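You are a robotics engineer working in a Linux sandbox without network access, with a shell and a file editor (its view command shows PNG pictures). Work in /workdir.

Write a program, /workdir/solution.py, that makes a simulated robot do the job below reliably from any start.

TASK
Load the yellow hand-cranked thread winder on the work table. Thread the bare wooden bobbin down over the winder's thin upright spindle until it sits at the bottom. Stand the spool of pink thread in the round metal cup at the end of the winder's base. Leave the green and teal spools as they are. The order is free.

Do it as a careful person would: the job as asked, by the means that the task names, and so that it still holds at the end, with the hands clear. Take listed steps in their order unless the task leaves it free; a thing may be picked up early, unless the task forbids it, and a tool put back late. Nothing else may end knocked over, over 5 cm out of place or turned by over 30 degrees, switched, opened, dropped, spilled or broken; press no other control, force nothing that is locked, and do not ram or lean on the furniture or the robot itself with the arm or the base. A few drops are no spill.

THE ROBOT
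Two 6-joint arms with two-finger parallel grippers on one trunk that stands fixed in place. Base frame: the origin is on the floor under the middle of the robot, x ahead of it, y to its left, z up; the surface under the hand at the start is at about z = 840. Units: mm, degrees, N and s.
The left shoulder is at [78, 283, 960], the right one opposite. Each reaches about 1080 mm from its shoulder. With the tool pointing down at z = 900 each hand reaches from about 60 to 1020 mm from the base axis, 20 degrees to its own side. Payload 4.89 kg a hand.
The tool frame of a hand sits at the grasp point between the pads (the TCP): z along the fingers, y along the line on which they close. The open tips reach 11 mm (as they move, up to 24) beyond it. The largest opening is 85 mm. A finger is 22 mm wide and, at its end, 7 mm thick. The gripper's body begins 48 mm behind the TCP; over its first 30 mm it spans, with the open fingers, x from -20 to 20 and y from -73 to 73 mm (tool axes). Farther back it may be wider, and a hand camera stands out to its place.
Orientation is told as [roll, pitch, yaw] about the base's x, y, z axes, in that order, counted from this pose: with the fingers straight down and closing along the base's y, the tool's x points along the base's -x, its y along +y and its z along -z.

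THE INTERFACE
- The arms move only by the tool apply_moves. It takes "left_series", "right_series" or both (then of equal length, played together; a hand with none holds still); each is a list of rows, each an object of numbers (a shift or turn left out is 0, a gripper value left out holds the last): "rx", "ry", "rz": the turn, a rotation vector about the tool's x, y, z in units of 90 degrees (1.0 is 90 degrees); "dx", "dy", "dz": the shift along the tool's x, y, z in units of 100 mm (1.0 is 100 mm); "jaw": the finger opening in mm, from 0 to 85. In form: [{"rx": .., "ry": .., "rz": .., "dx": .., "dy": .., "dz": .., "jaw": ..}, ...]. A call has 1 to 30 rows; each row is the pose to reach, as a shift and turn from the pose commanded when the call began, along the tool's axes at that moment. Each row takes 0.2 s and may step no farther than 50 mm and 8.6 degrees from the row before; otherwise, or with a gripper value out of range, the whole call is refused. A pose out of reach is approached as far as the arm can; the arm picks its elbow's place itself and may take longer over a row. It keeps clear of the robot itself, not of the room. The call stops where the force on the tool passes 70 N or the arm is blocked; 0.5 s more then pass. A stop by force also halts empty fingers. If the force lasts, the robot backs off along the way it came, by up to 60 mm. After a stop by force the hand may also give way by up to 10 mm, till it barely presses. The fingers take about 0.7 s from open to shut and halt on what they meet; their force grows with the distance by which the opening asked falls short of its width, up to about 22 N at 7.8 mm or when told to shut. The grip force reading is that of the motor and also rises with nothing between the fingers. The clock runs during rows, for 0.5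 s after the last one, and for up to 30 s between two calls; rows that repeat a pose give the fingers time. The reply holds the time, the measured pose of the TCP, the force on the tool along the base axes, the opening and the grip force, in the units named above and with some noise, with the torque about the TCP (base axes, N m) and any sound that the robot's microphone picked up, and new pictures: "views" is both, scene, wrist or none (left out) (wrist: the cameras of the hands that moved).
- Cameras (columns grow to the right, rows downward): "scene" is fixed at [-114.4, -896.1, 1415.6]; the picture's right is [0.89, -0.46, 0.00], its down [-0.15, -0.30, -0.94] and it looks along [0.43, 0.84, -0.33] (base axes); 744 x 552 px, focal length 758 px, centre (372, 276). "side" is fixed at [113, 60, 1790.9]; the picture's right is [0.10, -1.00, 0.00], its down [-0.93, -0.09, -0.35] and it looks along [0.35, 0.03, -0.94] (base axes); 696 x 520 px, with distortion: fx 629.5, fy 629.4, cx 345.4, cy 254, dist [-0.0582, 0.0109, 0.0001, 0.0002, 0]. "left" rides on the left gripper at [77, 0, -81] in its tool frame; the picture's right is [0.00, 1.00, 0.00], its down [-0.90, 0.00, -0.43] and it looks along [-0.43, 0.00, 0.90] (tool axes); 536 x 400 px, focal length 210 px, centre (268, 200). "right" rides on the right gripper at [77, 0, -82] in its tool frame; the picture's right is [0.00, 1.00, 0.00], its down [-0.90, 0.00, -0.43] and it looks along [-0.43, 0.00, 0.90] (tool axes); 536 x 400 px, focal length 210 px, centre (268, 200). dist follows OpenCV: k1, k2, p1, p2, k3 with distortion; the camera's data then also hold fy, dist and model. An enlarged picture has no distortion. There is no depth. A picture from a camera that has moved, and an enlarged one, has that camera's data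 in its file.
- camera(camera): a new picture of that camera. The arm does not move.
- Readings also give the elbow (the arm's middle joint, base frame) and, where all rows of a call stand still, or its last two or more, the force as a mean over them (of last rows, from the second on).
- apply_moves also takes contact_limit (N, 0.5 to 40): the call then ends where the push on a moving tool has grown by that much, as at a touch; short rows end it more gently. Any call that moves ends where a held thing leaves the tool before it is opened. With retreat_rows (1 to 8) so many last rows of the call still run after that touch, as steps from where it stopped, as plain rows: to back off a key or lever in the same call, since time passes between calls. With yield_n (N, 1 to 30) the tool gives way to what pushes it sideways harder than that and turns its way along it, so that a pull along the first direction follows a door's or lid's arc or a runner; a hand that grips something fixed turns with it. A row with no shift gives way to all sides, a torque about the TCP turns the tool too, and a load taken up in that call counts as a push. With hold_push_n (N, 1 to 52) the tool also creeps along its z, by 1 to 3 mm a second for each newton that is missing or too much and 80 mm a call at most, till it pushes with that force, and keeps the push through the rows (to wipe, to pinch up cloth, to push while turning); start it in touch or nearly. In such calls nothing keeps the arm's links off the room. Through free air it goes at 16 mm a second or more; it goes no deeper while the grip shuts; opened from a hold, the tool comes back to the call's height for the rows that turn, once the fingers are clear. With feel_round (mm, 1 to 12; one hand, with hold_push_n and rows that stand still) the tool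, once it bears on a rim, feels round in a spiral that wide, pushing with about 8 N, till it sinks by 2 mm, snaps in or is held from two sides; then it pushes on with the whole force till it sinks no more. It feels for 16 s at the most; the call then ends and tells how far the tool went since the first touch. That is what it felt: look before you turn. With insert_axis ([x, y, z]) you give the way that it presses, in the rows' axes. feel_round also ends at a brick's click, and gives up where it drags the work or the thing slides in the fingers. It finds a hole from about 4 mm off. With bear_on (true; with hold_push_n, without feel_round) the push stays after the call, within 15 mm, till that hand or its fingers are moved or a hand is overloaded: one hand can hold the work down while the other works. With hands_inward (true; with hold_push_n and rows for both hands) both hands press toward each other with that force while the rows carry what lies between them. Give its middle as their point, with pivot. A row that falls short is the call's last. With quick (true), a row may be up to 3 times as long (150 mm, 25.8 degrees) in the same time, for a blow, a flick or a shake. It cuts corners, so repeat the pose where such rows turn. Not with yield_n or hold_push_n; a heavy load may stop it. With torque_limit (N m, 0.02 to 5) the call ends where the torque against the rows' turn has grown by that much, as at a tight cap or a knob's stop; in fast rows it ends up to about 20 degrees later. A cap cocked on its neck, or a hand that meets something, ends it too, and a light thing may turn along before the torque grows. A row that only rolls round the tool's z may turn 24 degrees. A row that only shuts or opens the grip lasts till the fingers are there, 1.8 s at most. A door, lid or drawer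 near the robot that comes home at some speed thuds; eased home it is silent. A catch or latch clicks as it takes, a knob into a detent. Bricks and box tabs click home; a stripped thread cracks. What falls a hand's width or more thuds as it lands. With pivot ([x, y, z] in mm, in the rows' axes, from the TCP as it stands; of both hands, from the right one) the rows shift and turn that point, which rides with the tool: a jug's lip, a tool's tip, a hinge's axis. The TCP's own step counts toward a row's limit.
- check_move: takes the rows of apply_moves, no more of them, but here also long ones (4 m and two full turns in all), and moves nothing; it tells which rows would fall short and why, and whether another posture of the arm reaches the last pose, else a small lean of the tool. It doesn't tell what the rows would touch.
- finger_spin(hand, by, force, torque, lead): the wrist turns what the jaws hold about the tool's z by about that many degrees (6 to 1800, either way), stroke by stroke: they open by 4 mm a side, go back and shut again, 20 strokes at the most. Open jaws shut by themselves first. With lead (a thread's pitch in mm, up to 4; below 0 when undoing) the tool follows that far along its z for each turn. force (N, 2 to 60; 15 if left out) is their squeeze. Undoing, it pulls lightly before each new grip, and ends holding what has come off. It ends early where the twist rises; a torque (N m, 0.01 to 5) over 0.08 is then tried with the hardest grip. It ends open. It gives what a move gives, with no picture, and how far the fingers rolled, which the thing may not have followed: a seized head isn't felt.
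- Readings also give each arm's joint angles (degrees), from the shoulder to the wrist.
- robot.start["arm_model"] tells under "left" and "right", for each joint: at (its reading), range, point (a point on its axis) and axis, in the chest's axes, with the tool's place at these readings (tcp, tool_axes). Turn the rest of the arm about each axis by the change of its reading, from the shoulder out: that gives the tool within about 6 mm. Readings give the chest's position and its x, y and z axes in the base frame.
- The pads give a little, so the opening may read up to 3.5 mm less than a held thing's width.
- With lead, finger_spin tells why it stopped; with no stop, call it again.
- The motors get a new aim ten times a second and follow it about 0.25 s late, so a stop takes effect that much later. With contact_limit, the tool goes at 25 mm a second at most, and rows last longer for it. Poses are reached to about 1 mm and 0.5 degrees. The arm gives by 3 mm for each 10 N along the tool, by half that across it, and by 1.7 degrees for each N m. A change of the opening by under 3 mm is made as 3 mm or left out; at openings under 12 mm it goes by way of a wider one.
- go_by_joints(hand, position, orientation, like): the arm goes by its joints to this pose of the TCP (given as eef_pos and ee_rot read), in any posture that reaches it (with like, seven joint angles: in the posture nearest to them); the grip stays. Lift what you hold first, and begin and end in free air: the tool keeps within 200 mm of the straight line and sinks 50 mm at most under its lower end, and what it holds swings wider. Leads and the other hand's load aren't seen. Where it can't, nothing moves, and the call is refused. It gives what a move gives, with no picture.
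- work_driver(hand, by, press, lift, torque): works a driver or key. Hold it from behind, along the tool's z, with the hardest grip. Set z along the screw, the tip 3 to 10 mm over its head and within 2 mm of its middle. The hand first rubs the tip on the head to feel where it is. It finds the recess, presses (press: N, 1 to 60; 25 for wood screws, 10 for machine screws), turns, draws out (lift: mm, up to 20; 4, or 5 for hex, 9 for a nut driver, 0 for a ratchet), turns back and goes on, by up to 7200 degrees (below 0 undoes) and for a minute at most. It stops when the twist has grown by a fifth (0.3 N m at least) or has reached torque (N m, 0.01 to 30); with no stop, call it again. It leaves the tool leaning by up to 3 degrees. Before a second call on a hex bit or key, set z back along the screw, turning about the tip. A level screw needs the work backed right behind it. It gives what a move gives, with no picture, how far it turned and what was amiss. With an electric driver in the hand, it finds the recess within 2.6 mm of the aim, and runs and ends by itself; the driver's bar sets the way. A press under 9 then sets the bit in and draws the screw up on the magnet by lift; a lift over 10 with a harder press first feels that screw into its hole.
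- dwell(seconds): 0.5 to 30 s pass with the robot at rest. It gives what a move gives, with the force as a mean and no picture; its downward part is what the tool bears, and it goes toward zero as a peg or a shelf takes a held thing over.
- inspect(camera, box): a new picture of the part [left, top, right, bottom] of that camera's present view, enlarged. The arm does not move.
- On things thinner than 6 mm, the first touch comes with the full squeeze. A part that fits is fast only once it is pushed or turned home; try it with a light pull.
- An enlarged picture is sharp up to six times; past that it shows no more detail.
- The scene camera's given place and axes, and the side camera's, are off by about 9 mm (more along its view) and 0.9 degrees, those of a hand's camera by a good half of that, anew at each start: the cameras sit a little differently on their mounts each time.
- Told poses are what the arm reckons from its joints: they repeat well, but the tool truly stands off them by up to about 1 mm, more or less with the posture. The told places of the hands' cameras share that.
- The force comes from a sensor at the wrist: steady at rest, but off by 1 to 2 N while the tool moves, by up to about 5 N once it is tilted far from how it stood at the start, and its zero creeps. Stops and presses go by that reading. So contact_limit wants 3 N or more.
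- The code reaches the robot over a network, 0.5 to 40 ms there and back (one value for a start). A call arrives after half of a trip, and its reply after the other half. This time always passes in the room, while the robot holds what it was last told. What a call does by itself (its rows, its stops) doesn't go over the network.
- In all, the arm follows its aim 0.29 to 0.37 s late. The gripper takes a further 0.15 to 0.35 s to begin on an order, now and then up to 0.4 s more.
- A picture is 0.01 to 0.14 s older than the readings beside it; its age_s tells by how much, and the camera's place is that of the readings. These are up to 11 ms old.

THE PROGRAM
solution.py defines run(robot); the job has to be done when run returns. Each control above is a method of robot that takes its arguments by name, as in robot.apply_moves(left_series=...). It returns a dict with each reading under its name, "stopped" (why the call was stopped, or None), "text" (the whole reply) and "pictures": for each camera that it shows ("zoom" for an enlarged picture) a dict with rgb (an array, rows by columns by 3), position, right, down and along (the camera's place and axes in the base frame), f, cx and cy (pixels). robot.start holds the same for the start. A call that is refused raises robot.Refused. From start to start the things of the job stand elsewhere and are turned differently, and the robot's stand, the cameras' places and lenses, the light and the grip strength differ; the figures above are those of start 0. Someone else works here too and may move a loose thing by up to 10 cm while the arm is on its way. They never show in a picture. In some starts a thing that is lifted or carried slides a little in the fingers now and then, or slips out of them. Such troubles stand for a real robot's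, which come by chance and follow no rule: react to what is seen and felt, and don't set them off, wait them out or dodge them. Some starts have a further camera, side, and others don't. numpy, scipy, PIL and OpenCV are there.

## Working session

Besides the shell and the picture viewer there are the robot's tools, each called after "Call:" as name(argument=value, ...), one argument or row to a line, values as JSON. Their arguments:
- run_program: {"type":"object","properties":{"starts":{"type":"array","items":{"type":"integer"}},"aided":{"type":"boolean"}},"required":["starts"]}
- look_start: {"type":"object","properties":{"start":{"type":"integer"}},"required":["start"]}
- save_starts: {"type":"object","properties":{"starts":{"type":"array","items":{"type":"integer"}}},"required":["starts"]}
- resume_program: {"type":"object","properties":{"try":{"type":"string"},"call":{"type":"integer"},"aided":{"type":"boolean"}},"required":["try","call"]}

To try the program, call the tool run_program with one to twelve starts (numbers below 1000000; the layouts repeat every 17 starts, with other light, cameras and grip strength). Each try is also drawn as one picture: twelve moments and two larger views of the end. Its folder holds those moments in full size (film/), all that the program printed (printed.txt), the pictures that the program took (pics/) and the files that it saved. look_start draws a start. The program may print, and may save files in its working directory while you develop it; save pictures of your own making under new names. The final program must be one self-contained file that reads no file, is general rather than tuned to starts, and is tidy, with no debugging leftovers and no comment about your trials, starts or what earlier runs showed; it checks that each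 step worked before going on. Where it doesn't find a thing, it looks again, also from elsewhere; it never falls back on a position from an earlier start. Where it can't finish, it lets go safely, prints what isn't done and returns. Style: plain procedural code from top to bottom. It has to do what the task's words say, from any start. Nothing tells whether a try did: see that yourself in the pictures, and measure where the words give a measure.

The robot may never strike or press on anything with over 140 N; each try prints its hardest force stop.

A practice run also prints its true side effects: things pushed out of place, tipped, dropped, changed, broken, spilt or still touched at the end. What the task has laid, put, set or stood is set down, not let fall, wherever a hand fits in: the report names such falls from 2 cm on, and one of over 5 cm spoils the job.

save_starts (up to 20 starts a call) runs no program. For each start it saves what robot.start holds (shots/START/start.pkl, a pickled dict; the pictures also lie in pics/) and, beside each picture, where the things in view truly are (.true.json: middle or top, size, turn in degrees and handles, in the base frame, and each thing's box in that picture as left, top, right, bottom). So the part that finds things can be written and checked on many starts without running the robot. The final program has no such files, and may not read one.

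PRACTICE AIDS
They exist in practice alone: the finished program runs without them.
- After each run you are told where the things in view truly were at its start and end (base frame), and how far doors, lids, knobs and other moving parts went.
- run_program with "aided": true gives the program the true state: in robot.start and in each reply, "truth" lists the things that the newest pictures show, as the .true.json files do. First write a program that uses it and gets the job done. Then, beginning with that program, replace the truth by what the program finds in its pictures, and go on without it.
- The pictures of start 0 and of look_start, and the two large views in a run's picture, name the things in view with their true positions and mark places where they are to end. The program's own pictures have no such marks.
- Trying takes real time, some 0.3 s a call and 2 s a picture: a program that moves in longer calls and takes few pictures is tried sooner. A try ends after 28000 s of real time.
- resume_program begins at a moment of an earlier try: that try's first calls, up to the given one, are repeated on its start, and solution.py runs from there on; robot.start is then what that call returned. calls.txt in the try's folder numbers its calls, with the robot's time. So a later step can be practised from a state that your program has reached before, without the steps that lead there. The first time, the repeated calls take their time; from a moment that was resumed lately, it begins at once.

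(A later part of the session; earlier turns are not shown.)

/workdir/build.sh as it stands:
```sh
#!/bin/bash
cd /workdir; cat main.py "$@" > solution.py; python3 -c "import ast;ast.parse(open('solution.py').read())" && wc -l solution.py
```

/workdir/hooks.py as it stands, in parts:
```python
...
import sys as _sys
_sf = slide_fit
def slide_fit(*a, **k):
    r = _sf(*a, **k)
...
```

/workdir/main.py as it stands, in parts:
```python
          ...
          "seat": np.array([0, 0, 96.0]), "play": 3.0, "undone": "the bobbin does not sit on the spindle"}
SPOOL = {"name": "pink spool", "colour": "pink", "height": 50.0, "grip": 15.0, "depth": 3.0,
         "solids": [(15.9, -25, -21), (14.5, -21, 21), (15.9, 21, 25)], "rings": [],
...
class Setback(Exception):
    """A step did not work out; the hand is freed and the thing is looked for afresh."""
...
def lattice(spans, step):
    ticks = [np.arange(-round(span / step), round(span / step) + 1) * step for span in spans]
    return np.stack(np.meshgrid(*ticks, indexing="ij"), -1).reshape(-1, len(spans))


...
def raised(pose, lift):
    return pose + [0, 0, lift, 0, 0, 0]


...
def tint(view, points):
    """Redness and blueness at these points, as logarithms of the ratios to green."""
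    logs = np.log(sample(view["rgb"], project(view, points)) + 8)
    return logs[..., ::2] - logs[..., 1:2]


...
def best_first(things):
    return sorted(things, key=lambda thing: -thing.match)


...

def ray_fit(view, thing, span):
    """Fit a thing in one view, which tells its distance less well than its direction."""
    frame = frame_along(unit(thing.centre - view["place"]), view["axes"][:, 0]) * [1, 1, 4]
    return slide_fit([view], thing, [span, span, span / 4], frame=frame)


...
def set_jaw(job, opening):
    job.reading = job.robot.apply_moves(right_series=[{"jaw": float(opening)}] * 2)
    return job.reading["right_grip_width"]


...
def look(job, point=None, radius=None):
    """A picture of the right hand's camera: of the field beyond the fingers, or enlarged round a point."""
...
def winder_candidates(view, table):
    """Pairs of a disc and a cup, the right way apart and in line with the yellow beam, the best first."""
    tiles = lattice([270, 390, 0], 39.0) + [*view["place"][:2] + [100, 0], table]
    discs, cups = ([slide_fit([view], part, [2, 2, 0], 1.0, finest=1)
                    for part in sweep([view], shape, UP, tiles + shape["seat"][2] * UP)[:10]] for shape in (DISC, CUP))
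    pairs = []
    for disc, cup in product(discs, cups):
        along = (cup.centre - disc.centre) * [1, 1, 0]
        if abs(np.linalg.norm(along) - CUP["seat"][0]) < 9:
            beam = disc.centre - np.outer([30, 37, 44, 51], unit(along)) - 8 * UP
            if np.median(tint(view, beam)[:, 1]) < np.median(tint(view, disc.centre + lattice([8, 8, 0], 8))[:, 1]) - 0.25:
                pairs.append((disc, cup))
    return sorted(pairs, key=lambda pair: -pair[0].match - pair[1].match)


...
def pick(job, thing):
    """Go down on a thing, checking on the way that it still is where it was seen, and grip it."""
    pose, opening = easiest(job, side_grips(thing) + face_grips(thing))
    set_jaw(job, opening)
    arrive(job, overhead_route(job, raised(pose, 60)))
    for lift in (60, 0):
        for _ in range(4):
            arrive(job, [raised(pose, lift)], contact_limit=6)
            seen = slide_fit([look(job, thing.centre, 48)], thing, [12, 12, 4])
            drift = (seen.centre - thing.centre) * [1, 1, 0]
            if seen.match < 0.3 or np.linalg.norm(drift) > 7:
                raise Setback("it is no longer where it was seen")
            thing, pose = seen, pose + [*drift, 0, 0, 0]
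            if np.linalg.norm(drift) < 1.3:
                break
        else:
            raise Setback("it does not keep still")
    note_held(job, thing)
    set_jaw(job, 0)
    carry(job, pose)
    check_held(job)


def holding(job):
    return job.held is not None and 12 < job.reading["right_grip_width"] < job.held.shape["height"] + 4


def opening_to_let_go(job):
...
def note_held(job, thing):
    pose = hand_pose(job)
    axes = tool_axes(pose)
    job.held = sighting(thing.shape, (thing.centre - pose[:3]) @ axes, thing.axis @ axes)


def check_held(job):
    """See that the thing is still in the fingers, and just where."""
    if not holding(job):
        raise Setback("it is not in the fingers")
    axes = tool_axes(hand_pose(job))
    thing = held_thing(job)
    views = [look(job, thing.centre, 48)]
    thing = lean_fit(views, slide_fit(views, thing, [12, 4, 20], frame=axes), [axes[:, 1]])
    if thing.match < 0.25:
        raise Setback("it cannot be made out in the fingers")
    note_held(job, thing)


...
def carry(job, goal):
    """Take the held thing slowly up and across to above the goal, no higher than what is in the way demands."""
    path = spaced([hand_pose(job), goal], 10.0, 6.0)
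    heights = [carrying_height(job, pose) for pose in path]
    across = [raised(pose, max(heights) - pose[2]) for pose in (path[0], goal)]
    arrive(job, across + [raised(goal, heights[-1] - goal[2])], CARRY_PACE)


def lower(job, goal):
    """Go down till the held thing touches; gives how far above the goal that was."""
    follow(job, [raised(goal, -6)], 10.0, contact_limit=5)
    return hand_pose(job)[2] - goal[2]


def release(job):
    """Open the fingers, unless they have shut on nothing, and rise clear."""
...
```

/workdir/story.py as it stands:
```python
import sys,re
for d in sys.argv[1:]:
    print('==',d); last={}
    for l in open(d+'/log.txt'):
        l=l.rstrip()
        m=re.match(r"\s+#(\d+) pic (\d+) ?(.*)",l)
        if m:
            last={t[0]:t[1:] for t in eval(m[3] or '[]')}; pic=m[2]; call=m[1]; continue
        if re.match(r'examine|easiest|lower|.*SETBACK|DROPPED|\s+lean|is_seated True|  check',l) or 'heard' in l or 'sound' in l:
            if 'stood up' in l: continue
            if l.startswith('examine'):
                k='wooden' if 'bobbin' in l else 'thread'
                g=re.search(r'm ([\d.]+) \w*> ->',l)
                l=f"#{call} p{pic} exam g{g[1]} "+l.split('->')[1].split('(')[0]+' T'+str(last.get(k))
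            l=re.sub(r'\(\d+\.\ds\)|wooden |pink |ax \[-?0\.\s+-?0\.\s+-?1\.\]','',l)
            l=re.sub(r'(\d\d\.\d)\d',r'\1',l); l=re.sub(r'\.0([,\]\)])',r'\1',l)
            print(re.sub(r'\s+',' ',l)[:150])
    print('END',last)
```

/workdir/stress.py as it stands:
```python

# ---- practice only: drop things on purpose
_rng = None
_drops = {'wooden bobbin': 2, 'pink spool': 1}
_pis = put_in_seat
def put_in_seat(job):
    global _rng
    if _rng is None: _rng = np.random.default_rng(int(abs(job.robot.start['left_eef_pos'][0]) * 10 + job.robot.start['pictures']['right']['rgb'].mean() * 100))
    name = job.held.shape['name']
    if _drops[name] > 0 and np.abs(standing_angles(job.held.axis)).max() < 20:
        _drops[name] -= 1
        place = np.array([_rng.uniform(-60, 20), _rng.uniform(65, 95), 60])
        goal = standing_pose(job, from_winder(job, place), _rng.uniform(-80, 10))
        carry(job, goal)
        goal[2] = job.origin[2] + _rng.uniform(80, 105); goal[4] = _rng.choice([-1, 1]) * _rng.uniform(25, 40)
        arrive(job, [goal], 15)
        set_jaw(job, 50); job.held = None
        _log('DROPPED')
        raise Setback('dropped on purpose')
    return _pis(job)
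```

Call:
run_program(
  starts=[4,12,13,14],
  aided=true,
)

```text
start 4: the program ran to its end; ended at 744 s after 400 calls; force stops 1, the hardest at 93 N; side effects: none; picture: runs/009_start4/film.png
truly, at the start (base frame, mm): wooden bobbin middle [340.0, -23.0, 860.0], turned -91.0 degrees; winder spindle top [488.0, 78.0, 916.0], turned -45.0 degrees; thread spool middle [425.0, -136.0, 865.0], turned -2.0 degrees; winder spool cup top [436.0, 129.0, 855.0], turned -45.0 degrees; winder spindle middle [488.0, 78.0, 914.0], turned to -0.0 degrees (shut 0.0, open 360.0); winder crank middle [582.0, 6.0, 950.0], turned to -0.0 degrees (shut 0.0, open 360.0); thread spool middle [536.0, -277.0, 865.0], turned 135.0 degrees; spare button middle [700.0, 177.0, 842.0], turned 155.0 degrees; thread spool middle [575.0, -316.0, 865.0], turned 135.0 degrees; spare button middle [757.0, 163.0, 842.0], turned 135.0 degrees; presser foot middle [847.0, -163.0, 1060.0], slid to 0.0 (shut 0.0, open 25.0); button jar lid middle [799.0, 78.0, 919.0], turned -55.0 degrees
truly, at the end (base frame, mm): wooden bobbin middle [487.0, 78.0, 936.0], turned 156.0 degrees; winder spindle top [488.0, 78.0, 916.0], turned -45.0 degrees; thread spool middle [437.0, 131.0, 881.0], turned -52.0 degrees; winder spool cup top [436.0, 129.0, 855.0], turned -45.0 degrees; winder spindle middle [488.0, 78.0, 914.0], turned to 0.3 degrees (shut 0.0, open 360.0); winder crank middle [582.0, 6.0, 950.0], turned to 0.1 degrees (shut 0.0, open 360.0); spare button middle [700.0, 177.0, 842.0], turned 155.0 degrees; button jar lid middle [799.0, 78.0, 919.0], turned -55.0 degrees; spare button middle [757.0, 163.0, 842.0], turned 135.0 degrees; button jar middle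 [799.0, 78.0, 881.0], turned -55.0 degrees; thread spool middle [536.0, -277.0, 865.0], turned 135.0 degrees
truly, parts that move: winder spindle turns from 0 (shut) to 360 (open) degrees: -0 at the start, -0 to 0.4 on the way, 0.3 at the end; winder crank turns from 0 (shut) to 360 (open) degrees: -0 at the start, -0 to 0.1 on the way, 0.1 at the end; presser foot slides from 0 (shut) to 25 (open) mm: 0 at the start, 0 to 0 on the way, 0 at the end; needle bar slides from 0 (shut) to 22 (open) mm: 0 at the start, 0 to 0 on the way, 0 at the end; work table thread top drawer slides from 0 (shut) to 350 (open) mm: 0 at the start, 0 to 0 on the way, 0 at the end
The wooden bobbin: dropped on purpose
The wooden bobbin: laid against the base on purpose
The wooden bobbin: it has to be stood up and taken anew
The wooden bobbin: it has to be stood up and taken anew
Setting down: stopped in row 13 (right hand): the held thing left the tool; the commanded pose is now the measured one
The wooden bobbin: it does not keep still
The wooden bobbin: it does not keep still
The wooden bobbin: it has to be stood up and taken anew
The pink spool: dropped on purpose
The pink spool: laid against the base on purpose
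The pink spool: it has to be stood up and taken anew
Setting down: stopped in row 15 (right hand): the held thing left the tool; the commanded pose is now the measured one
The pink spool: it has to be stood up and taken anew
The winder is loaded.

start 12: the program ran to its end; ended at 510 s after 290 calls; force stops 0; side effects: none; picture: runs/009_start12/film.png
truly, at the start (base frame, mm): wooden bobbin middle [323.0, 155.0, 860.0], turned 48.0 degrees; winder spindle top [488.0, 148.0, 916.0], turned -45.0 degrees; thread spool middle [436.0, -36.0, 865.0], turned 158.0 degrees; winder spool cup top [436.0, 200.0, 855.0], turned -45.0 degrees; winder crank middle [582.0, 77.0, 950.0], turned to -0.0 degrees (shut 0.0, open 360.0); thread spool middle [578.0, -165.0, 865.0], turned 135.0 degrees; thread spool middle [617.0, -204.0, 865.0], turned 135.0 degrees; presser foot middle [847.0, -92.0, 1060.0], slid to 0.0 (shut 0.0, open 25.0); needle bar middle [832.0, -107.0, 955.0], slid to 0.0 (shut 0.0, open 22.0); winder spindle middle [488.0, 148.0, 914.0], turned to -0.0 degrees (shut 0.0, open 360.0); spare button middle [700.0, 247.0, 842.0], turned 155.0 degrees; button jar lid middle [799.0, 148.0, 919.0], turned -55.0 degrees; spare button middle [757.0, 233.0, 842.0], turned 135.0 degrees
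truly, at the end (base frame, mm): wooden bobbin middle [488.0, 148.0, 936.0], turned 68.0 degrees; winder spindle top [488.0, 148.0, 916.0], turned -45.0 degrees; thread spool middle [436.0, 201.0, 881.0], turned -156.0 degrees; winder spool cup top [436.0, 200.0, 855.0], turned -45.0 degrees; winder spindle middle [488.0, 148.0, 914.0], turned to -0.1 degrees (shut 0.0, open 360.0); winder crank middle [582.0, 77.0, 950.0], turned to -0.0 degrees (shut 0.0, open 360.0); spare button middle [700.0, 247.0, 842.0], turned 155.0 degrees; button jar lid middle [799.0, 148.0, 919.0], turned -55.0 degrees; spare button middle [757.0, 233.0, 842.0], turned 135.0 degrees; button jar middle [799.0, 148.0, 881.0], turned -55.0 degrees; thread spool middle [578.0, -165.0, 865.0], turned 135.0 degrees
truly, parts that move: winder crank turns from 0 (shut) to 360 (open) degrees: -0 at the start, -0 to -0 on the way, -0 at the end; presser foot slides from 0 (shut) to 25 (open) mm: 0 at the start, 0 to 0 on the way, 0 at the end; needle bar slides from 0 (shut) to 22 (open) mm: 0 at the start, 0 to 0 on the way, 0 at the end; winder spindle turns from 0 (shut) to 360 (open) degrees: -0 at the start, -0.1 to -0 on the way, -0.1 at the end; work table thread top drawer slides from 0 (shut) to 350 (open) mm: 0 at the start, 0 to 0 on the way, 0 at the end
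The wooden bobbin: stopped in row 11 (right hand): the held thing left the tool; the commanded pose is now the measured one
The pink spool: dropped on purpose
The pink spool: laid against the base on purpose
The pink spool: it has to be stood up and taken anew
The pink spool: it has to be stood up and taken anew
Setting down: stopped in row 14 (right hand): the held thing left the tool; the commanded pose is now the measured one
The pink spool: it has to be stood up and taken anew
Setting down: stopped in row 7 (right hand): the held thing left the tool; the commanded pose is now the measured one
The pink spool: it has to be stood up and taken anew
The winder is loaded.

start 13: the program ran to its end; ended at 546 s after 303 calls; force stops 0; side effects: none; picture: runs/009_start13/film.png
truly, at the start (base frame, mm): wooden bobbin middle [287.0, 30.0, 860.0], turned 38.0 degrees; winder spindle top [488.0, 78.0, 916.0], turned -45.0 degrees; thread spool middle [449.0, -156.0, 865.0], turned -100.0 degrees; winder spool cup top [436.0, 129.0, 855.0], turned -45.0 degrees; winder crank middle [582.0, 6.0, 950.0], turned to -0.0 degrees (shut 0.0, open 360.0); thread spool middle [529.0, -218.0, 865.0], turned 135.0 degrees; winder spindle middle [488.0, 78.0, 914.0], turned to -0.0 degrees (shut 0.0, open 360.0); thread spool middle [568.0, -257.0, 865.0], turned 135.0 degrees; presser foot middle [847.0, -163.0, 1060.0], slid to 0.0 (shut 0.0, open 25.0); needle bar middle [832.0, -178.0, 955.0], slid to 0.0 (shut 0.0, open 22.0); spare button middle [700.0, 177.0, 842.0], turned 155.0 degrees; button jar lid middle [799.0, 78.0, 919.0], turned -55.0 degrees; spare button middle [757.0, 163.0, 842.0], turned 135.0 degrees
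truly, at the end (base frame, mm): wooden bobbin middle [488.0, 78.0, 936.0], turned 98.0 degrees; winder spindle top [488.0, 78.0, 916.0], turned -45.0 degrees; thread spool middle [435.0, 130.0, 881.0], turned 57.0 degrees; winder spool cup top [436.0, 129.0, 855.0], turned -45.0 degrees; winder spindle middle [488.0, 78.0, 914.0], turned to 0.1 degrees (shut 0.0, open 360.0); winder crank middle [582.0, 6.0, 950.0], turned to 0.0 degrees (shut 0.0, open 360.0); spare button middle [700.0, 177.0, 842.0], turned 155.0 degrees; button jar lid middle [799.0, 78.0, 919.0], turned -55.0 degrees; spare button middle [757.0, 163.0, 842.0], turned 135.0 degrees; thread spool middle [529.0, -218.0, 865.0], turned 135.0 degrees; button jar middle [799.0, 78.0, 881.0], turned -55.0 degrees; thread spool middle [568.0, -257.0, 865.0], turned 135.0 degrees
truly, parts that move: winder crank turns from 0 (shut) to 360 (open) degrees: -0 at the start, -0 to -0 on the way, 0 at the end; winder spindle turns from 0 (shut) to 360 (open) degrees: -0 at the start, -0 to 0.1 on the way, 0.1 at the end; presser foot slides from 0 (shut) to 25 (open) mm: 0 at the start, 0 to 0 on the way, 0 at the end; needle bar slides from 0 (shut) to 22 (open) mm: 0 at the start, 0 to 0 on the way, 0 at the end; work table thread top drawer slides from 0 (shut) to 350 (open) mm: 0 at the start, 0 to 0 on the way, 0 at the end
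The wooden bobbin: dropped on purpose
The wooden bobbin: laid against the base on purpose
The wooden bobbin: it has to be stood up and taken anew
The wooden bobbin: it has to be stood up and taken anew
The pink spool: dropped on purpose
The pink spool: laid against the base on purpose
The pink spool: it has to be stood up and taken anew
The pink spool: it has to be stood up and taken anew
The winder is loaded.

start 14: the program ran to its end; ended at 565 s after 320 calls; force stops 0; side effects: none; picture: runs/009_start14/film.png
truly, at the start (base frame, mm): wooden bobbin middle [316.0, 25.0, 860.0], turned -164.0 degrees; winder spindle top [488.0, 78.0, 916.0], turned -45.0 degrees; thread spool middle [445.0, -150.0, 865.0], turned -88.0 degrees; winder spool cup top [436.0, 129.0, 855.0], turned -45.0 degrees; winder spindle middle [488.0, 78.0, 914.0], turned to -0.0 degrees (shut 0.0, open 360.0); winder crank middle [582.0, 6.0, 950.0], turned to -0.0 degrees (shut 0.0, open 360.0); spare button middle [700.0, 177.0, 842.0], turned 155.0 degrees; button jar lid middle [799.0, 78.0, 919.0], turned -55.0 degrees; spare button middle [757.0, 163.0, 842.0], turned 135.0 degrees; thread spool middle [590.0, -223.0, 865.0], turned 135.0 degrees; button jar middle [799.0, 78.0, 881.0], turned -55.0 degrees; thread spool middle [629.0, -262.0, 865.0], turned 135.0 degrees; presser foot middle [847.0, -163.0, 1060.0], slid to 0.0 (shut 0.0, open 25.0)
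truly, at the end (base frame, mm): wooden bobbin middle [488.0, 78.0, 936.0], turned -38.0 degrees; winder spindle top [488.0, 78.0, 916.0], turned -45.0 degrees; thread spool middle [435.0, 130.0, 881.0], turned 94.0 degrees; winder spool cup top [436.0, 129.0, 855.0], turned -45.0 degrees; winder spindle middle [488.0, 78.0, 914.0], turned to -0.1 degrees (shut 0.0, open 360.0); winder crank middle [582.0, 6.0, 950.0], turned to -0.0 degrees (shut 0.0, open 360.0); spare button middle [700.0, 177.0, 842.0], turned 155.0 degrees; button jar lid middle [799.0, 78.0, 919.0], turned -55.0 degrees; spare button middle [757.0, 163.0, 842.0], turned 135.0 degrees; button jar middle [799.0, 78.0, 881.0], turned -55.0 degrees; thread spool middle [590.0, -223.0, 865.0], turned 135.0 degrees
truly, parts that move: winder spindle turns from 0 (shut) to 360 (open) degrees: -0 at the start, -0.1 to 0.1 on the way, -0.1 at the end; winder crank turns from 0 (shut) to 360 (open) degrees: -0 at the start, -0 to -0 on the way, -0 at the end; presser foot slides from 0 (shut) to 25 (open) mm: 0 at the start, 0 to 0 on the way, 0 at the end; needle bar slides from 0 (shut) to 22 (open) mm: 0 at the start, 0 to 0 on the way, 0 at the end; work table thread top drawer slides from 0 (shut) to 350 (open) mm: 0 at the start, 0 to 0 on the way, 0 at the end
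The wooden bobbin: it is no longer where it was seen
The wooden bobbin: dropped on purpose
The wooden bobbin: laid against the base on purpose
The wooden bobbin: it has to be stood up and taken anew
The wooden bobbin: it has to be stood up and taken anew
The pink spool: dropped on purpose
The pink spool: laid against the base on purpose
The pink spool: it has to be stood up and taken anew
The pink spool: it has to be stood up and taken anew
The winder is loaded.
```

```bash
cd /workdir && python3 story.py runs/009_start4 | cut -c1-200; grep -n "stopped" runs/009_start4/log.txt | grep -v "changed by as" | cut -c1-220
```

```text
== runs/009_start4
#32 p15 exam g0.42 <bobbin [340.3 -22.8 859.9] m 0.59 > T([340, -23, 860], 0, -91)
easiest [340.3 -22.8 870.4 0. 0. -45. ] open 60 gap 7.3 
DROPPED
#59 p24 exam g0.34 <bobbin [437.6 -24.4 855.9] ax [1. 0.07 0. ] m 0.59 > T([438, -25, 855], 90, -85)
easiest [437.6 -24.4 874.9 0. 0. -86. ] open 54.0 gap 11.8 
easiest [426.2 60.5 876.0 0. 0. 47.2] open 56.9 gap 8.0 
lower 1.6 
DROPPED against the base
#88 p33 exam g0.38 <bobbin [427.3 60.1 855.9] ax [-0.72 0.69 0. ] m 0.66 > T([427, 59, 855], 90, 46)
easiest [423.2 55.8 874.9 0. 0. 46. ] open 54.0 gap 11.8 
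easiest [382.6 13.9 875.4 0. 0. -45. ] open 56.9 gap 12.4 
lower 14.0 
 lean <bobbin [389.9 4.81 860.1 ] ax [-0.17 0.35 0.92] m 0.21 >
#109 p39 exam g0.00 <bobbin [387.2 9.43 855.9] ax [0.72 0.69 0. ] m 0.60 > T([387, 9, 855], 90, -45)
easiest [366.9 -10.1 867.4 0. -40. 44. ] open 60 gap 4.1 
easiest [ 369.2 -16.7 888.9 -0.57 49.7 -105. ] open 46.7 gap 26.9 
set_down SETBACK stopped in row 13 (right hand): the held thing left the tool; the commanded pose is now the measured one
 lean <bobbin [377.7 -54.3 854.7] ax [0.21 0.98 0. ] m 0.71 >
#138 p48 exam g0.36 <bobbin [377.7 -54.3 855.9] ax [0.21 0.98 0. ] m 0.71 > T([378, -55, 855], 90, -11)
easiest [383.6 -26.8 867.4 0. 40. 78. ] open 60 gap 4.1 
pick SETBACK it does not keep still
 lean <bobbin [377.8 -54.3 854.5] ax [0.21 0.98 0. ] m 0.68 >
#164 p58 exam g0.37 <bobbin [377.8 -54.3 855.9] ax [0.21 0.98 0. ] m 0.68 > T([378, -55, 855], 90, -11)
easiest [383.7 -26.8 867.4 0. 40. 78. ] open 60 gap 4.1 
pick SETBACK it does not keep still
 lean <bobbin [377.7 -54.3 854.6] ax [0.21 0.98 0. ] m 0.71 >
#190 p68 exam g0.36 <bobbin [377.7 -54.3 855.9] ax [0.21 0.98 0. ] m 0.71 > T([378, -55, 855], 90, -11)
easiest [383.6 -26.8 867.4 0. 40. 78. ] open 60 gap 4.1 
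 lean <bobbin [376.8 -52.5 872.1] ax [0.21 0.97 0.1 ] m 0.67 >
easiest [376.1 -8.34 892.8 -0.05 -44. -45. ] open 46.7 gap 30.0 
lower 15.4 
#224 p79 exam g0.00 <bobbin [387.4 -18.3 859.9] m 0.64 > T([387, -19, 860], 0, 158)
easiest [387.4 -18.3 870.4 0. 0. -45. ] open 60 gap 7.3 
lower 0.7 
#247 p86 exam g0.00 <bobbin [486.6 78.5 936] m 0.66 > T([487, 78, 936], 0, 156)
is_seated True 
#261 p92 exam g0.43 <spool [ 425.0 -135.8 865] m 0.61 > T([425, -136, 865], 0, -2)
easiest [ 425.0 -135.8 883.0 0. 0. -45. ] open 60 gap 20.0 
DROPPED
 lean <spool [418.3 -41.7 862.9] ax [-0.31 0.36 0.88] m 0.26 >
 lean <spool [416.0 -34.7 855] ax [-0.5 0.87 0. ] m 0.63 >
#288 p101 exam g0.49 <spool [416.0 -34.7 855.9] ax [-0.5 0.87 0. ] m 0.63 > T([416, -35, 855], 90, -151)
easiest [416.0 -34.7 874.9 0. 0. 30. ] open 64.0 gap 11.8 
easiest [466.7 15.9 875.5 0. 0. 37.3 ] open 67.5 gap 4.0 
lower -0.4 
DROPPED against the base
#317 p110 exam g0.38 <spool [466.3 14.7 855.9] ax [-0.59 0.81 0. ] m 0.70 > T([466, 14, 855], 90, -143)
easiest [466.3 14.7 870.9 0. 0. 36. ] open 64.0 gap 6.2 
easiest [413.2 -47.3 871.7 0. 0. -45. ] open 67.2 gap 8.7 
set_down SETBACK stopped in row 15 (right hand): the held thing left the tool; the commanded pose is now the measured one
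 lean <spool [423.0 -36.6 865.2] ax [-0.43 -0.27 0.86] m 0.24 >
 lean <spool [419.6 -41.6 855.4] ax [0.64 0.77 0. ] m 0.70 >
#345 p119 exam g0.42 <spool [419.6 -41.6 855.9] ax [0.64 0.77 0. ] m 0.70 > T([420, -42, 855], 90, 140)
easiest [403.8 -60.4 867.4 0. -40. 50. ] open 60 gap 4.1 
easiest [ 341.0 -15.1 890.1 0.07 50.3 -105. ] open 49.0 gap 28.4 
lower 14.1 
#371 p126 exam g0.00 <spool [345.0 -2.76 865.2] m 0.54 > T([345, -3, 865], 180, -51)
easiest [345.0 -2.76 883.2 0. 0. -45. ] open 60 gap 20.2 
lower 0.0 
#394 p133 exam g0.00 <spool [436.5 131.1 881.5] m 0.64 > T([437, 131, 881], 180, -52)
is_seated True 
#399 p135 exam g0.66 <bobbin [486.3 78.4 936.4] m 0.68 > T([487, 78, 936], 0, 156)
is_seated True 
END {'wooden': ([487.0, 78.0, 936.0], 0, 156.0), 'thread': ([437.0, 131.0, 881.0], 180, -52.0)}
87:  #45 t 74.4 [427.9, -12.3, 926.5] [1.7, 39.6, 7.5] F [-2.2, -3.3, 6.5] w 49.5 0.2 stopped in row 1 (right hand): the force on the tool passed its limit  
232:  #123 t 234.3 [369.5, -16.2, 912.5] [-0.3, 47.6, -101.8] F [1.2, -0.6, 2.6] w 0.0 11.8 stopped in row 13 (right hand): the held thing left the tool; the comm 
233:set_down SETBACK stopped in row 13 (right hand): the held thing left the tool; the commanded pose is now the measured one
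610:  #330 t 614.7 [412.9, -46.9, 893.9] [0.0, -0.1, -45.5] F [-0.5, -0.2, 0.9] w 0.0 33.3 stopped in row 15 (right hand): the held thing left the tool; the comm 
611:set_down SETBACK stopped in row 15 (right hand): the held thing left the tool; the commanded pose is now the measured one
```

```bash
cd /workdir && python3 story.py runs/009_start12 | cut -c1-200
```

```text
== runs/009_start12
#32 p15 exam g0.51 <bobbin [323.7 154.3 860.4] m 0.57 > T([323, 155, 860], 0, 48)
easiest [323.7 154.3 870.9 0. 0. -45. ] open 60 gap 7.3 
#58 p24 exam g0.55 <bobbin [408.7 97.6 860.4] m 0.69 > T([408, 98, 860], 0, 63)
easiest [408.7 97.6 870.9 0. 0. -45. ] open 60 gap 7.3 
lower -0.5 
#81 p31 exam g0.00 <bobbin [488.4 147.9 936.1] m 0.65 > T([488, 148, 936], 0, 68)
is_seated True 
#95 p37 exam g0.47 <spool [436.4 -36.5 865.9] m 0.55 > T([436, -36, 865], 0, 158)
easiest [436.4 -36.5 883.9 0. 0. -45. ] open 60 gap 20.3 
DROPPED
#122 p46 exam g0.36 <spool [394.7 69. 856.4] ax [-0.96 0.28 0. ] m 0.66 > T([394, 69, 855], 90, -107)
easiest [394.7 69. 875.4 0. 0. 74. ] open 64.0 gap 11.8 
easiest [434.9 120.4 878.9 0. 0. 48.6] open 67.2 gap 8.5 
lower -2.3 
DROPPED against the base
 lean <spool [435.3 120.6 855.4] ax [-0.74 0.67 0. ] m 0.71 >
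#151 p55 exam g0.34 <spool [435.3 120.6 856.4] ax [-0.74 0.67 0. ] m 0.71 > T([435, 121, 855], 90, -131)
easiest [431.3 116.1 875.4 0. 0. 48. ] open 64.0 gap 11.2 
easiest [371.0 68.2 882.8 0. 0. -45. ] open 67.2 gap 19.2 
lower 12.5 
#172 p61 exam g0.00 <spool [375.3 64.2 856.4] ax [0.72 0.69 0. ] m 0.69 > T([375, 65, 855], 90, 135)
easiest [357.6 47.0 867.9 0. -40. 44. ] open 60 gap 4.1 
 lean <spool [374.3 62.8 846.4 ] ax [ 0.68 0.65 -0.34] m 0.54 >
easiest [ 352.7 20.1 897.1 -0.07 30. -105. ] open 44.1 gap 32.4 
set_down SETBACK stopped in row 14 (right hand): the held thing left the tool; the commanded pose is now the measured one
#203 p71 exam g0.40 <spool [357.5 106.2 856.4] ax [0.72 0.69 0. ] m 0.69 > T([357, 107, 855], 90, 135)
easiest [339.8 89.1 867.9 0. -40. 44. ] open 60 gap 4.1 
easiest [ 357.3 7.62 889.9 0.27 49.9 -105. ] open 49.0 gap 27.5 
set_down SETBACK stopped in row 7 (right hand): the held thing left the tool; the commanded pose is now the measured one
#235 p82 exam g0.43 <spool [359.3 76.2 856.4] ax [0.81 0.59 0. ] m 0.71 > T([359, 77, 855], 90, -54)
easiest [339.4 61.7 867.9 0. -40. 36. ] open 60 gap 4.1 
easiest [ 414.0 -20.3 891.9 -0.41 50. -105. ] open 49.0 gap 29.6 
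lower 13.0 
#261 p89 exam g0.00 <spool [417.4 -8.76 865.4] m 0.56 > T([417, -8, 865], 0, -159)
easiest [417.4 -8.76 883.4 0. 0. -45. ] open 60 gap 19.8 
lower -1.2 
#284 p96 exam g0.00 <spool [436.2 200.6 881.2] m 0.61 > T([436, 201, 881], 0, -156)
is_seated True 
#289 p98 exam g0.65 <bobbin [488.4 147.9 935.8] m 0.64 > T([488, 148, 936], 0, 68)
is_seated True 
END {'wooden': ([488.0, 148.0, 936.0], 0, 68.0), 'thread': ([436.0, 201.0, 881.0], 0, -156.0)}
```

```bash
cd /workdir && awk '/#172 pic/,/#238 /' runs/009_start12/log.txt | grep -v "^scan" | grep -vE "#(18[6-9]|19[0-9]|21[89]|22[0-9]|23[0-3]) " | cut -c1-190
```

```text
  #172 pic 61 [('wooden', [488.0, 148.0, 936.0], 0, 68.0), ('thread', [375.0, 65.0, 855.0], 90, 135.0)]
examine <pink spool [375.82  63.96 853.73] ax [0.7  0.71 0.  ] m 0.00 > -> <pink spool [375.32  64.21 856.45] ax [0.72 0.69 0.  ] m 0.69 > (4.0s)
is_seated False (0.0s)
easiest [357.6   47.09 867.94   0.   -40.    44.  ] open 60 gap 4.1 (0.0s)
  #174 t 291.7 [346.8, 92.0, 1040.3] [-0.1, 0.1, -44.9] F [0.0, -0.2, 0.5] w 60.1 0.0  
  #175 t 297.2 [357.7, 47.3, 928.2] [-0.1, -40.0, 44.0] F [0.8, -0.2, 0.4] w 60.1 0.1  
  #176 t 298.2 [357.7, 47.3, 928.5] [-0.1, -40.0, 44.0] F [0.9, -0.1, 0.4] w 60.1 0.1  
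  #177 pic 62 [('wooden', [488.0, 148.0, 936.0], 0, 68.0), ('thread', [375.0, 65.0, 855.0], 90, 135.0)]
    fit in pick <pink spool [376.82  65.71 853.82] ax [0.72 0.69 0.  ] m 0.64 >
  #178 t 299.3 [359.3, 48.4, 927.2] [-0.1, -40.0, 44.5] F [0.3, -0.3, 0.0] w 60.1 0.0  
  #179 pic 63 [('wooden', [488.0, 148.0, 936.0], 0, 68.0), ('thread', [375.0, 65.0, 855.0], 90, 135.0)]
    fit in pick <pink spool [377.07  65.96 853.82] ax [0.72 0.69 0.  ] m 0.64 >
  #180 t 302.6 [358.9, 48.8, 868.3] [-0.1, -40.0, 44.0] F [0.7, -0.3, 0.1] w 60.1 0.1  
  #181 pic 64 [('wooden', [488.0, 148.0, 936.0], 0, 68.0), ('thread', [375.0, 65.0, 855.0], 90, 135.0)]
    fit in pick <pink spool [377.57  66.33 854.32] ax [0.72 0.69 0.  ] m 0.59 >
  #182 t 304.3 [358.9, 48.8, 868.3] [-0.1, -40.0, 44.1] F [0.5, -0.6, 0.2] w 32.0 24.4  
  #183 t 306.0 [360.3, 49.6, 886.0] [-0.1, -40.0, 44.0] F [0.2, -0.3, 0.0] w 27.1 25.0  
  #184 pic 65 [('wooden', [488.0, 148.0, 936.0], 0, 68.0), ('thread', [373.0, 61.0, 855.0], 90, 131.0)]
    fit in check_held <pink spool [375.21  63.82 854.27] ax [ 0.72  0.69 -0.  ] m 0.43 >
    lean <pink spool [374.33  62.82 846.4 ] ax [ 0.68  0.65 -0.34] m 0.54 >
check_held <pink spool [10.69 -0.16 42.73] ax [-0.5   0.    0.87] m 0.00 > abs [374.33  62.82 846.4 ] (0.2s)
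pick ok (0.5s)
put_in_seat SETBACK it has to be stood up and taken anew
  #185 t 308.2 [360.2, 49.6, 886.0] [-0.2, -40.0, 44.1] F [0.2, 0.0, 0.2] w 27.1 25.0  
easiest [ 352.74   20.11  897.11   -0.07   30.   -105.  ] open 44.1 gap 32.4 (0.0s)
set_down SETBACK stopped in row 14 (right hand): the held thing left the tool; the commanded pose is now the measured one
  #200 t 349.6 [329.7, 79.2, 1041.2] [0.1, 0.2, 44.7] F [-0.1, -0.1, 0.0] w 84.8 0.0  
  #201 pic 70 [('wooden', [488.0, 148.0, 936.0], 0, 68.0), ('thread', [357.0, 107.0, 855.0], 90, 135.0)]
  #202 t 353.7 [329.6, 135.4, 1040.8] [0.0, -0.1, -45.1] F [-0.4, -0.5, 0.9] w 84.8 0.0  
  #203 pic 71 [('wooden', [488.0, 148.0, 936.0], 0, 68.0), ('thread', [357.0, 107.0, 855.0], 90, 135.0)]
examine <pink spool [357.71 106.62 856.45] ax [0.67 0.74 0.  ] m 0.40 pink> -> <pink spool [357.58 106.25 856.45] ax [0.72 0.69 0.  ] m 0.69 > (3.8s)
find obst [[-286.0, 157.0, 50.0], [-0.0, -0.0, 116.0]] spots 195 wood [ 0.22 -0.37] (15.5s)
is_seated False (0.0s)
easiest [339.86  89.13 867.94   0.   -40.    44.  ] open 60 gap 4.1 (0.0s)
  #205 t 359.0 [329.6, 135.4, 1040.8] [0.0, -0.1, -45.2] F [-0.4, -0.5, 0.9] w 60.1 0.1  
  #206 t 364.4 [340.0, 89.3, 927.6] [0.3, -39.9, 43.9] F [0.4, -0.2, -0.2] w 60.1 0.2  
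  #207 t 365.5 [340.0, 89.4, 927.6] [-0.2, -40.1, 44.3] F [0.5, -0.2, -0.3] w 60.1 0.1  
  #208 pic 72 [('wooden', [488.0, 148.0, 936.0], 0, 68.0), ('thread', [357.0, 107.0, 855.0], 90, 135.0)]
    fit in pick <pink spool [359.46 107.37 853.82] ax [0.72 0.69 0.  ] m 0.55 >
  #209 t 366.6 [341.4, 89.9, 927.5] [-0.2, -40.1, 44.3] F [0.5, -0.3, 0.2] w 60.1 0.0  
  #210 pic 73 [('wooden', [488.0, 148.0, 936.0], 0, 68.0), ('thread', [357.0, 107.0, 855.0], 90, 135.0)]
    fit in pick <pink spool [359.08 107.37 854.07] ax [0.72 0.69 0.  ] m 0.56 >
  #211 t 369.9 [341.4, 90.5, 868.5] [0.3, -39.9, 43.4] F [0.4, -0.1, 0.2] w 60.1 0.0  
  #212 pic 74 [('wooden', [488.0, 148.0, 936.0], 0, 68.0), ('thread', [357.0, 107.0, 855.0], 90, 135.0)]
    fit in pick <pink spool [360.21 108.25 854.32] ax [0.72 0.69 0.  ] m 0.55 >
  #213 t 371.1 [342.5, 90.9, 868.5] [-0.2, -40.1, 44.3] F [0.2, -0.3, -0.7] w 60.1 0.0  
  #214 pic 75 [('wooden', [488.0, 148.0, 936.0], 0, 68.0), ('thread', [357.0, 107.0, 855.0], 90, 135.0)]
    fit in pick <pink spool [359.96 108.   854.2 ] ax [0.72 0.69 0.  ] m 0.56 >
  #215 t 372.8 [342.5, 90.9, 868.6] [-0.2, -40.1, 44.3] F [0.3, -0.6, -0.6] w 32.0 24.9  
  #216 t 374.4 [342.4, 90.9, 886.5] [-0.2, -40.1, 44.3] F [0.9, 0.1, -1.0] w 32.0 25.1  
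  #217 pic 76 [('wooden', [488.0, 148.0, 936.0], 0, 68.0), ('thread', [358.0, 106.0, 873.0], 90, 135.0)]
    fit in check_held <pink spool [360.56 107.29 872.38] ax [0.72 0.69 0.  ] m 0.61 >
check_held <pink spool [-9.6  -0.86 26.55] ax [-0.76 -0.    0.64] m 0.00 > abs [360.56 107.29 872.38] (0.2s)
pick ok (0.5s)
put_in_seat SETBACK it has to be stood up and taken anew
easiest [ 357.37    7.62  889.9     0.27   49.9  -105.  ] open 49.0 gap 27.5 (0.0s)
set_down SETBACK stopped in row 7 (right hand): the held thing left the tool; the commanded pose is now the measured one
  #234 t 412.4 [331.7, 104.5, 1039.8] [0.0, -0.1, -45.1] F [0.0, -0.5, 0.0] w 85.1 0.0  
  #235 pic 82 [('wooden', [488.0, 148.0, 936.0], 0, 68.0), ('thread', [359.0, 77.0, 855.0], 90, -54.0)]
examine <pink spool [359.71  76.62 856.45] ax [0.81 0.59 0.  ] m 0.43 pink> -> <pink spool [359.33  76.25 856.45] ax [0.81 0.59 0.  ] m 0.71 > (3.9s)
find obst [[-286.0, 157.0, 50.0], [-0.0, -0.0, 116.0]] spots 192 wood [ 0.21 -0.37] (15.6s)
is_seated False (0.0s)
easiest [339.4   61.77 867.94   0.   -40.    36.  ] open 60 gap 4.1 (0.0s)
  #237 t 417.8 [331.7, 104.5, 1039.9] [0.0, -0.1, -45.0] F [0.0, -0.4, 0.3] w 60.1 0.0  
  #238 t 423.1 [339.3, 61.2, 928.4] [0.4, -39.7, 35.5] F [0.9, -1.1, -0.3] w 60.1 0.1  
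```

```bash
cd /workdir && awk '/#138 pic/,/#152 /' runs/009_start4/log.txt | grep -v "^scan" | cut -c1-150;  awk '/#190 pic/,/#215 /' runs/009_start4/log.txt | grep -v "^scan" | cut -c1-150
```

```text
  #138 pic 48 [('wooden', [378.0, -55.0, 855.0], 90, -11.0), ('thread', [425.0, -136.0, 865.0], 0, -2.0)]
    lean <wooden bobbin [377.76 -54.35 854.79] ax [0.21 0.98 0.  ] m 0.71 >
examine <wooden bobbin [376.76 -53.73 855.92] ax [0.1  0.99 0.  ] m 0.36 wood> -> <wooden bobbin [377.76 -54.35 855.92] ax [0.21 0.98 0.  ] m 0.71 > (
find obst [[-290.0, 211.0, 50.0], [-111.0, 194.0, 50.0]] spots 213 wood [ 0.19 -0.32] (18.4s)
is_seated False (0.0s)
easiest [383.61 -26.82 867.41   0.    40.    78.  ] open 60 gap 4.1 (0.1s)
  #140 t 279.0 [347.7, -25.4, 1040.1] [0.2, -0.3, -44.9] F [-0.2, -0.6, 0.5] w 60.4 0.2  
  #141 t 284.6 [382.4, -26.8, 1039.3] [0.2, 38.7, 73.0] F [-1.8, -2.1, 0.2] w 60.4 0.2  
  #142 t 286.2 [383.8, -26.2, 927.4] [-0.1, 40.0, 77.9] F [-2.0, -2.0, 0.3] w 60.4 0.0  
  #143 t 287.2 [383.4, -27.2, 927.4] [-0.1, 40.0, 77.9] F [-2.0, -2.1, 0.5] w 60.4 0.0  
  #144 pic 49 [('wooden', [378.0, -55.0, 855.0], 90, -11.0), ('thread', [425.0, -136.0, 865.0], 0, -2.0)]
    fit in pick <wooden bobbin [381.26 -51.23 856.29] ax [0.21 0.98 0.  ] m 0.39 >
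  #145 t 288.4 [387.5, -23.7, 927.3] [0.0, 40.0, 77.9] F [-2.0, -1.9, -0.1] w 60.4 0.0  
  #146 pic 50 [('wooden', [378.0, -55.0, 855.0], 90, -11.0), ('thread', [425.0, -136.0, 865.0], 0, -2.0)]
    fit in pick <wooden bobbin [377.76 -53.85 854.92] ax [0.21 0.98 0.  ] m 0.61 >
  #147 t 289.5 [383.5, -26.3, 927.5] [-0.1, 40.0, 77.9] F [-1.7, -2.4, 0.2] w 60.4 0.1  
  #148 pic 51 [('wooden', [378.0, -55.0, 855.0], 90, -11.0), ('thread', [425.0, -136.0, 865.0], 0, -2.0)]
    fit in pick <wooden bobbin [378.39 -50.73 855.79] ax [0.21 0.98 0.  ] m 0.51 >
  #149 t 290.6 [384.0, -23.2, 927.3] [0.0, 40.0, 77.9] F [-2.2, -2.4, 0.0] w 60.4 0.2  
  #150 pic 52 [('wooden', [378.0, -55.0, 855.0], 90, -11.0), ('thread', [425.0, -136.0, 865.0], 0, -2.0)]
    fit in pick <wooden bobbin [377.76 -53.6  855.04] ax [0.21 0.98 0.  ] m 0.62 >
pick SETBACK it does not keep still
  #151 t 292.5 [385.0, -23.5, 1040.4] [-0.1, 40.0, 77.9] F [-2.0, -1.8, -0.6] w 60.4 0.2  
  #152 t 293.9 [385.1, -23.5, 1040.4] [0.6, 39.8, 78.3] F [-2.2, -2.1, -0.3] w 85.1 0.1  
  #190 pic 68 [('wooden', [378.0, -55.0, 855.0], 90, -11.0), ('thread', [425.0, -136.0, 865.0], 0, -2.0)]
    lean <wooden bobbin [377.76 -54.35 854.67] ax [0.21 0.98 0.  ] m 0.71 >
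examine <wooden bobbin [376.26 -53.73 855.92] ax [0.1  0.99 0.  ] m 0.36 wood> -> <wooden bobbin [377.76 -54.35 855.92] ax [0.21 0.98 0.  ] m 0.71 > (
find obst [[-291.0, 211.0, 50.0], [-111.0, 194.0, 50.0]] spots 217 wood [ 0.19 -0.32] (16.9s)
is_seated False (0.0s)
easiest [383.61 -26.82 867.41   0.    40.    78.  ] open 60 gap 4.1 (0.1s)
  #192 t 381.6 [347.9, -25.0, 1040.4] [0.0, -0.1, -45.0] F [-0.3, -0.7, 0.6] w 60.4 0.1  
  #193 t 387.3 [382.1, -26.5, 1039.7] [0.3, 38.1, 73.2] F [-1.9, -2.0, 0.5] w 60.4 0.0  
  #194 t 388.9 [384.1, -26.9, 927.5] [0.0, 40.0, 78.0] F [-2.3, -1.7, 0.5] w 60.4 0.0  
  #195 t 389.9 [382.8, -27.3, 927.6] [0.1, 40.0, 78.0] F [-2.3, -1.6, 0.3] w 60.4 0.0  
  #196 pic 69 [('wooden', [378.0, -55.0, 855.0], 90, -11.0), ('thread', [425.0, -136.0, 865.0], 0, -2.0)]
    fit in pick <wooden bobbin [378.64 -50.48 855.79] ax [0.21 0.98 0.  ] m 0.60 >
  #197 t 391.0 [385.1, -23.0, 927.1] [0.1, 40.0, 78.1] F [-2.9, -2.0, 0.6] w 60.4 0.0  
  #198 pic 70 [('wooden', [378.0, -55.0, 855.0], 90, -11.0), ('thread', [425.0, -136.0, 865.0], 0, -2.0)]
    fit in pick <wooden bobbin [377.76 -53.48 855.29] ax [0.21 0.98 0.  ] m 0.62 >
  #199 t 392.1 [383.9, -25.4, 927.3] [0.0, 40.0, 78.0] F [-2.3, -1.9, 0.4] w 60.4 0.1  
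  #200 pic 71 [('wooden', [378.0, -55.0, 855.0], 90, -11.0), ('thread', [425.0, -136.0, 865.0], 0, -2.0)]
    fit in pick <wooden bobbin [378.51 -50.6  856.17] ax [0.21 0.98 0.  ] m 0.50 >
  #201 t 393.2 [383.8, -23.5, 927.2] [0.1, 40.0, 78.1] F [-2.4, -1.6, 0.3] w 60.4 0.0  
  #202 pic 72 [('wooden', [378.0, -55.0, 855.0], 90, -11.0), ('thread', [425.0, -136.0, 865.0], 0, -2.0)]
    fit in pick <wooden bobbin [378.64 -50.23 856.54] ax [0.21 0.98 0.  ] m 0.48 >
  #203 t 396.5 [384.5, -23.1, 867.6] [-0.6, 40.1, 77.6] F [-2.2, -2.1, -0.1] w 60.4 0.0  
  #204 pic 73 [('wooden', [378.0, -55.0, 855.0], 90, -11.0), ('thread', [425.0, -136.0, 865.0], 0, -2.0)]
    fit in pick <wooden bobbin [377.64 -53.48 855.17] ax [0.21 0.98 0.  ] m 0.67 >
  #205 t 397.6 [384.4, -25.6, 867.7] [0.1, 40.0, 78.0] F [-2.5, -1.7, 0.1] w 60.4 0.0  
  #206 pic 74 [('wooden', [378.0, -55.0, 855.0], 90, -11.0), ('thread', [425.0, -136.0, 865.0], 0, -2.0)]
    fit in pick <wooden bobbin [378.01 -50.1  863.29] ax [0.21 0.98 0.  ] m 0.45 >
  #207 t 398.8 [383.1, -22.9, 867.6] [0.1, 40.0, 78.1] F [-2.8, -1.9, 0.0] w 60.4 0.0  
  #208 pic 75 [('wooden', [378.0, -55.0, 855.0], 90, -11.0), ('thread', [425.0, -136.0, 865.0], 0, -2.0)]
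    fit in pick <wooden bobbin [377.89 -49.85 862.79] ax [0.21 0.98 0.  ] m 0.45 >
  #209 t 400.4 [383.2, -22.9, 867.7] [0.1, 40.0, 78.0] F [-2.6, -1.8, 0.0] w 29.7 42.3  
  #210 t 402.1 [383.5, -22.1, 890.3] [0.1, 40.0, 78.1] F [-2.5, -1.9, -0.3] w 29.7 42.8  
  #211 pic 76 [('wooden', [377.0, -54.0, 872.0], 83, -28.0), ('thread', [425.0, -136.0, 865.0], 0, -2.0)]
    fit in check_held <wooden bobbin [376.68 -51.68 868.02] ax [ 0.21  0.98 -0.  ] m 0.44 >
    lean <wooden bobbin [376.81 -52.56 872.15] ax [0.21 0.97 0.1 ] m 0.67 >
check_held <wooden bobbin [12.22  0.21 33.95] ax [-0.69 -0.   -0.72] m 0.00 > abs [376.81 -52.56 872.15] (0.3s)
pick ok (1.0s)
put_in_seat SETBACK it has to be stood up and taken anew
  #212 t 404.4 [383.6, -22.1, 890.3] [0.1, 40.0, 78.0] F [-2.4, -2.1, -0.1] w 29.7 43.7  
easiest [376.18  -8.34 892.83  -0.05 -44.   -45.  ] open 46.7 gap 30.0 (0.0s)
  #214 t 410.1 [377.7, -12.1, 915.9] [0.1, -21.8, -12.1] F [-0.8, -0.5, -0.8] w 29.7 42.8  
  #215 t 412.7 [376.8, -8.2, 909.1] [-0.4, -44.2, -44.4] F [-1.9, -1.8, -2.3] w 29.7 42.4  
```

```bash
cd /workdir && python3 - <<'EOF'
s=open('main.py').read()
s=s.replace('"height": 50.0, "grip": 15.0, "depth": 3.0,','"height": 50.0, "grip": 21.0, "depth": -3.0,')
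s=s.replace('''def ray_fit(view, thing, span):''','''def refit(views, thing, spans, frame=np.eye(3)):
    """Fit a thing finely where it was and coarsely farther round; the better fit counts."""
    return best_first([slide_fit(views, thing, [2, 2, 2], 1.0), slide_fit(views, thing, spans, frame=frame)])[0]


def ray_fit(view, thing, span):''')
s=s.replace('seen = slide_fit([look(job, thing.centre, 48)], thing, [12, 12, 4])','seen = refit([look(job, thing.centre, 48)], thing, [12, 12, 4])')
s=s.replace('slide_fit(views, thing, [12, 4, 20], frame=axes)','refit(views, thing, [12, 4, 20], axes)')
s=s.replace('''    note_held(job, thing)
    set_jaw(job, 0)
    carry(job, pose)
    check_held(job)
''','''    note_held(job, thing)
    gripped = job.held.centre
    set_jaw(job, 0)
    carry(job, pose)
    check_held(job)
    if np.linalg.norm(job.held.centre - gripped) > 12:
        lower(job, raised(pose, 6))
        release(job)
        raise Setback("it has slid too far in the fingers")
''')
open('main.py','w').write(s)
h=open('hooks.py').read()
h=h.replace('''_sf = slide_fit
def slide_fit(''','''_sf = refit
def refit(''')
open('hooks.py','w').write(h)
EOF
grep -h "^check_held" runs/00[789]*/log.txt | sed 's/check_held <//' | awk '{print}' | cut -c1-60 | grep -E "ax \[ ?-?0\.0? .*-1\." | awk -F'[][]' '{split($2,a," "); printf "%s %.0f %.0f\n", substr($1,1,4), a[1], a[3]}' | sort | uniq -c | sort -k2,2 -k1,1nr | head -50; awk 'length>120{print FILENAME": "FNR": "length}' main.py
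```

```text
     15 pink -0 19
      9 pink -1 19
      5 pink -0 20
      5 pink 1 18
      4 pink -1 21
      2 pink -0 36
      2 pink -2 19
      1 pink -0 18
      1 pink -0 24
      1 pink -1 20
      1 pink -1 24
      1 pink 0 19
      1 pink 0 20
      1 pink 1 19
     11 wood -0 11
      7 wood -1 10
      7 wood 0 11
      5 wood 1 11
      4 wood 0 12
      3 wood -1 11
      2 wood -0 12
      2 wood -0 14
      2 wood -1 12
      2 wood 5 28
      1 wood -0 10
      1 wood -0 21
      1 wood 1 7
      1 wood 3 11
      1 wood 5 21
main.py: 444: 123
```

```bash
cd /workdir && python3 - <<'EOF'
s=open('main.py').read()
old='''            if np.median(tint(view, beam)[:, 1]) < np.median(tint(view, disc.centre + lattice([8, 8, 0], 8))[:, 1]) - 0.25:
'''
new='''            metal = disc.centre + lattice([8, 8, 0], 8)
            if np.median(tint(view, beam)[:, 1]) < np.median(tint(view, metal)[:, 1]) - 0.25:
'''
assert old in s
s=s.replace(old,new)
open('main.py','w').write(s)
EOF
awk 'length>120{print FILENAME": "FNR": "length}' main.py; ./build.sh hooks.py stress.py
```

```text
942 solution.py
```

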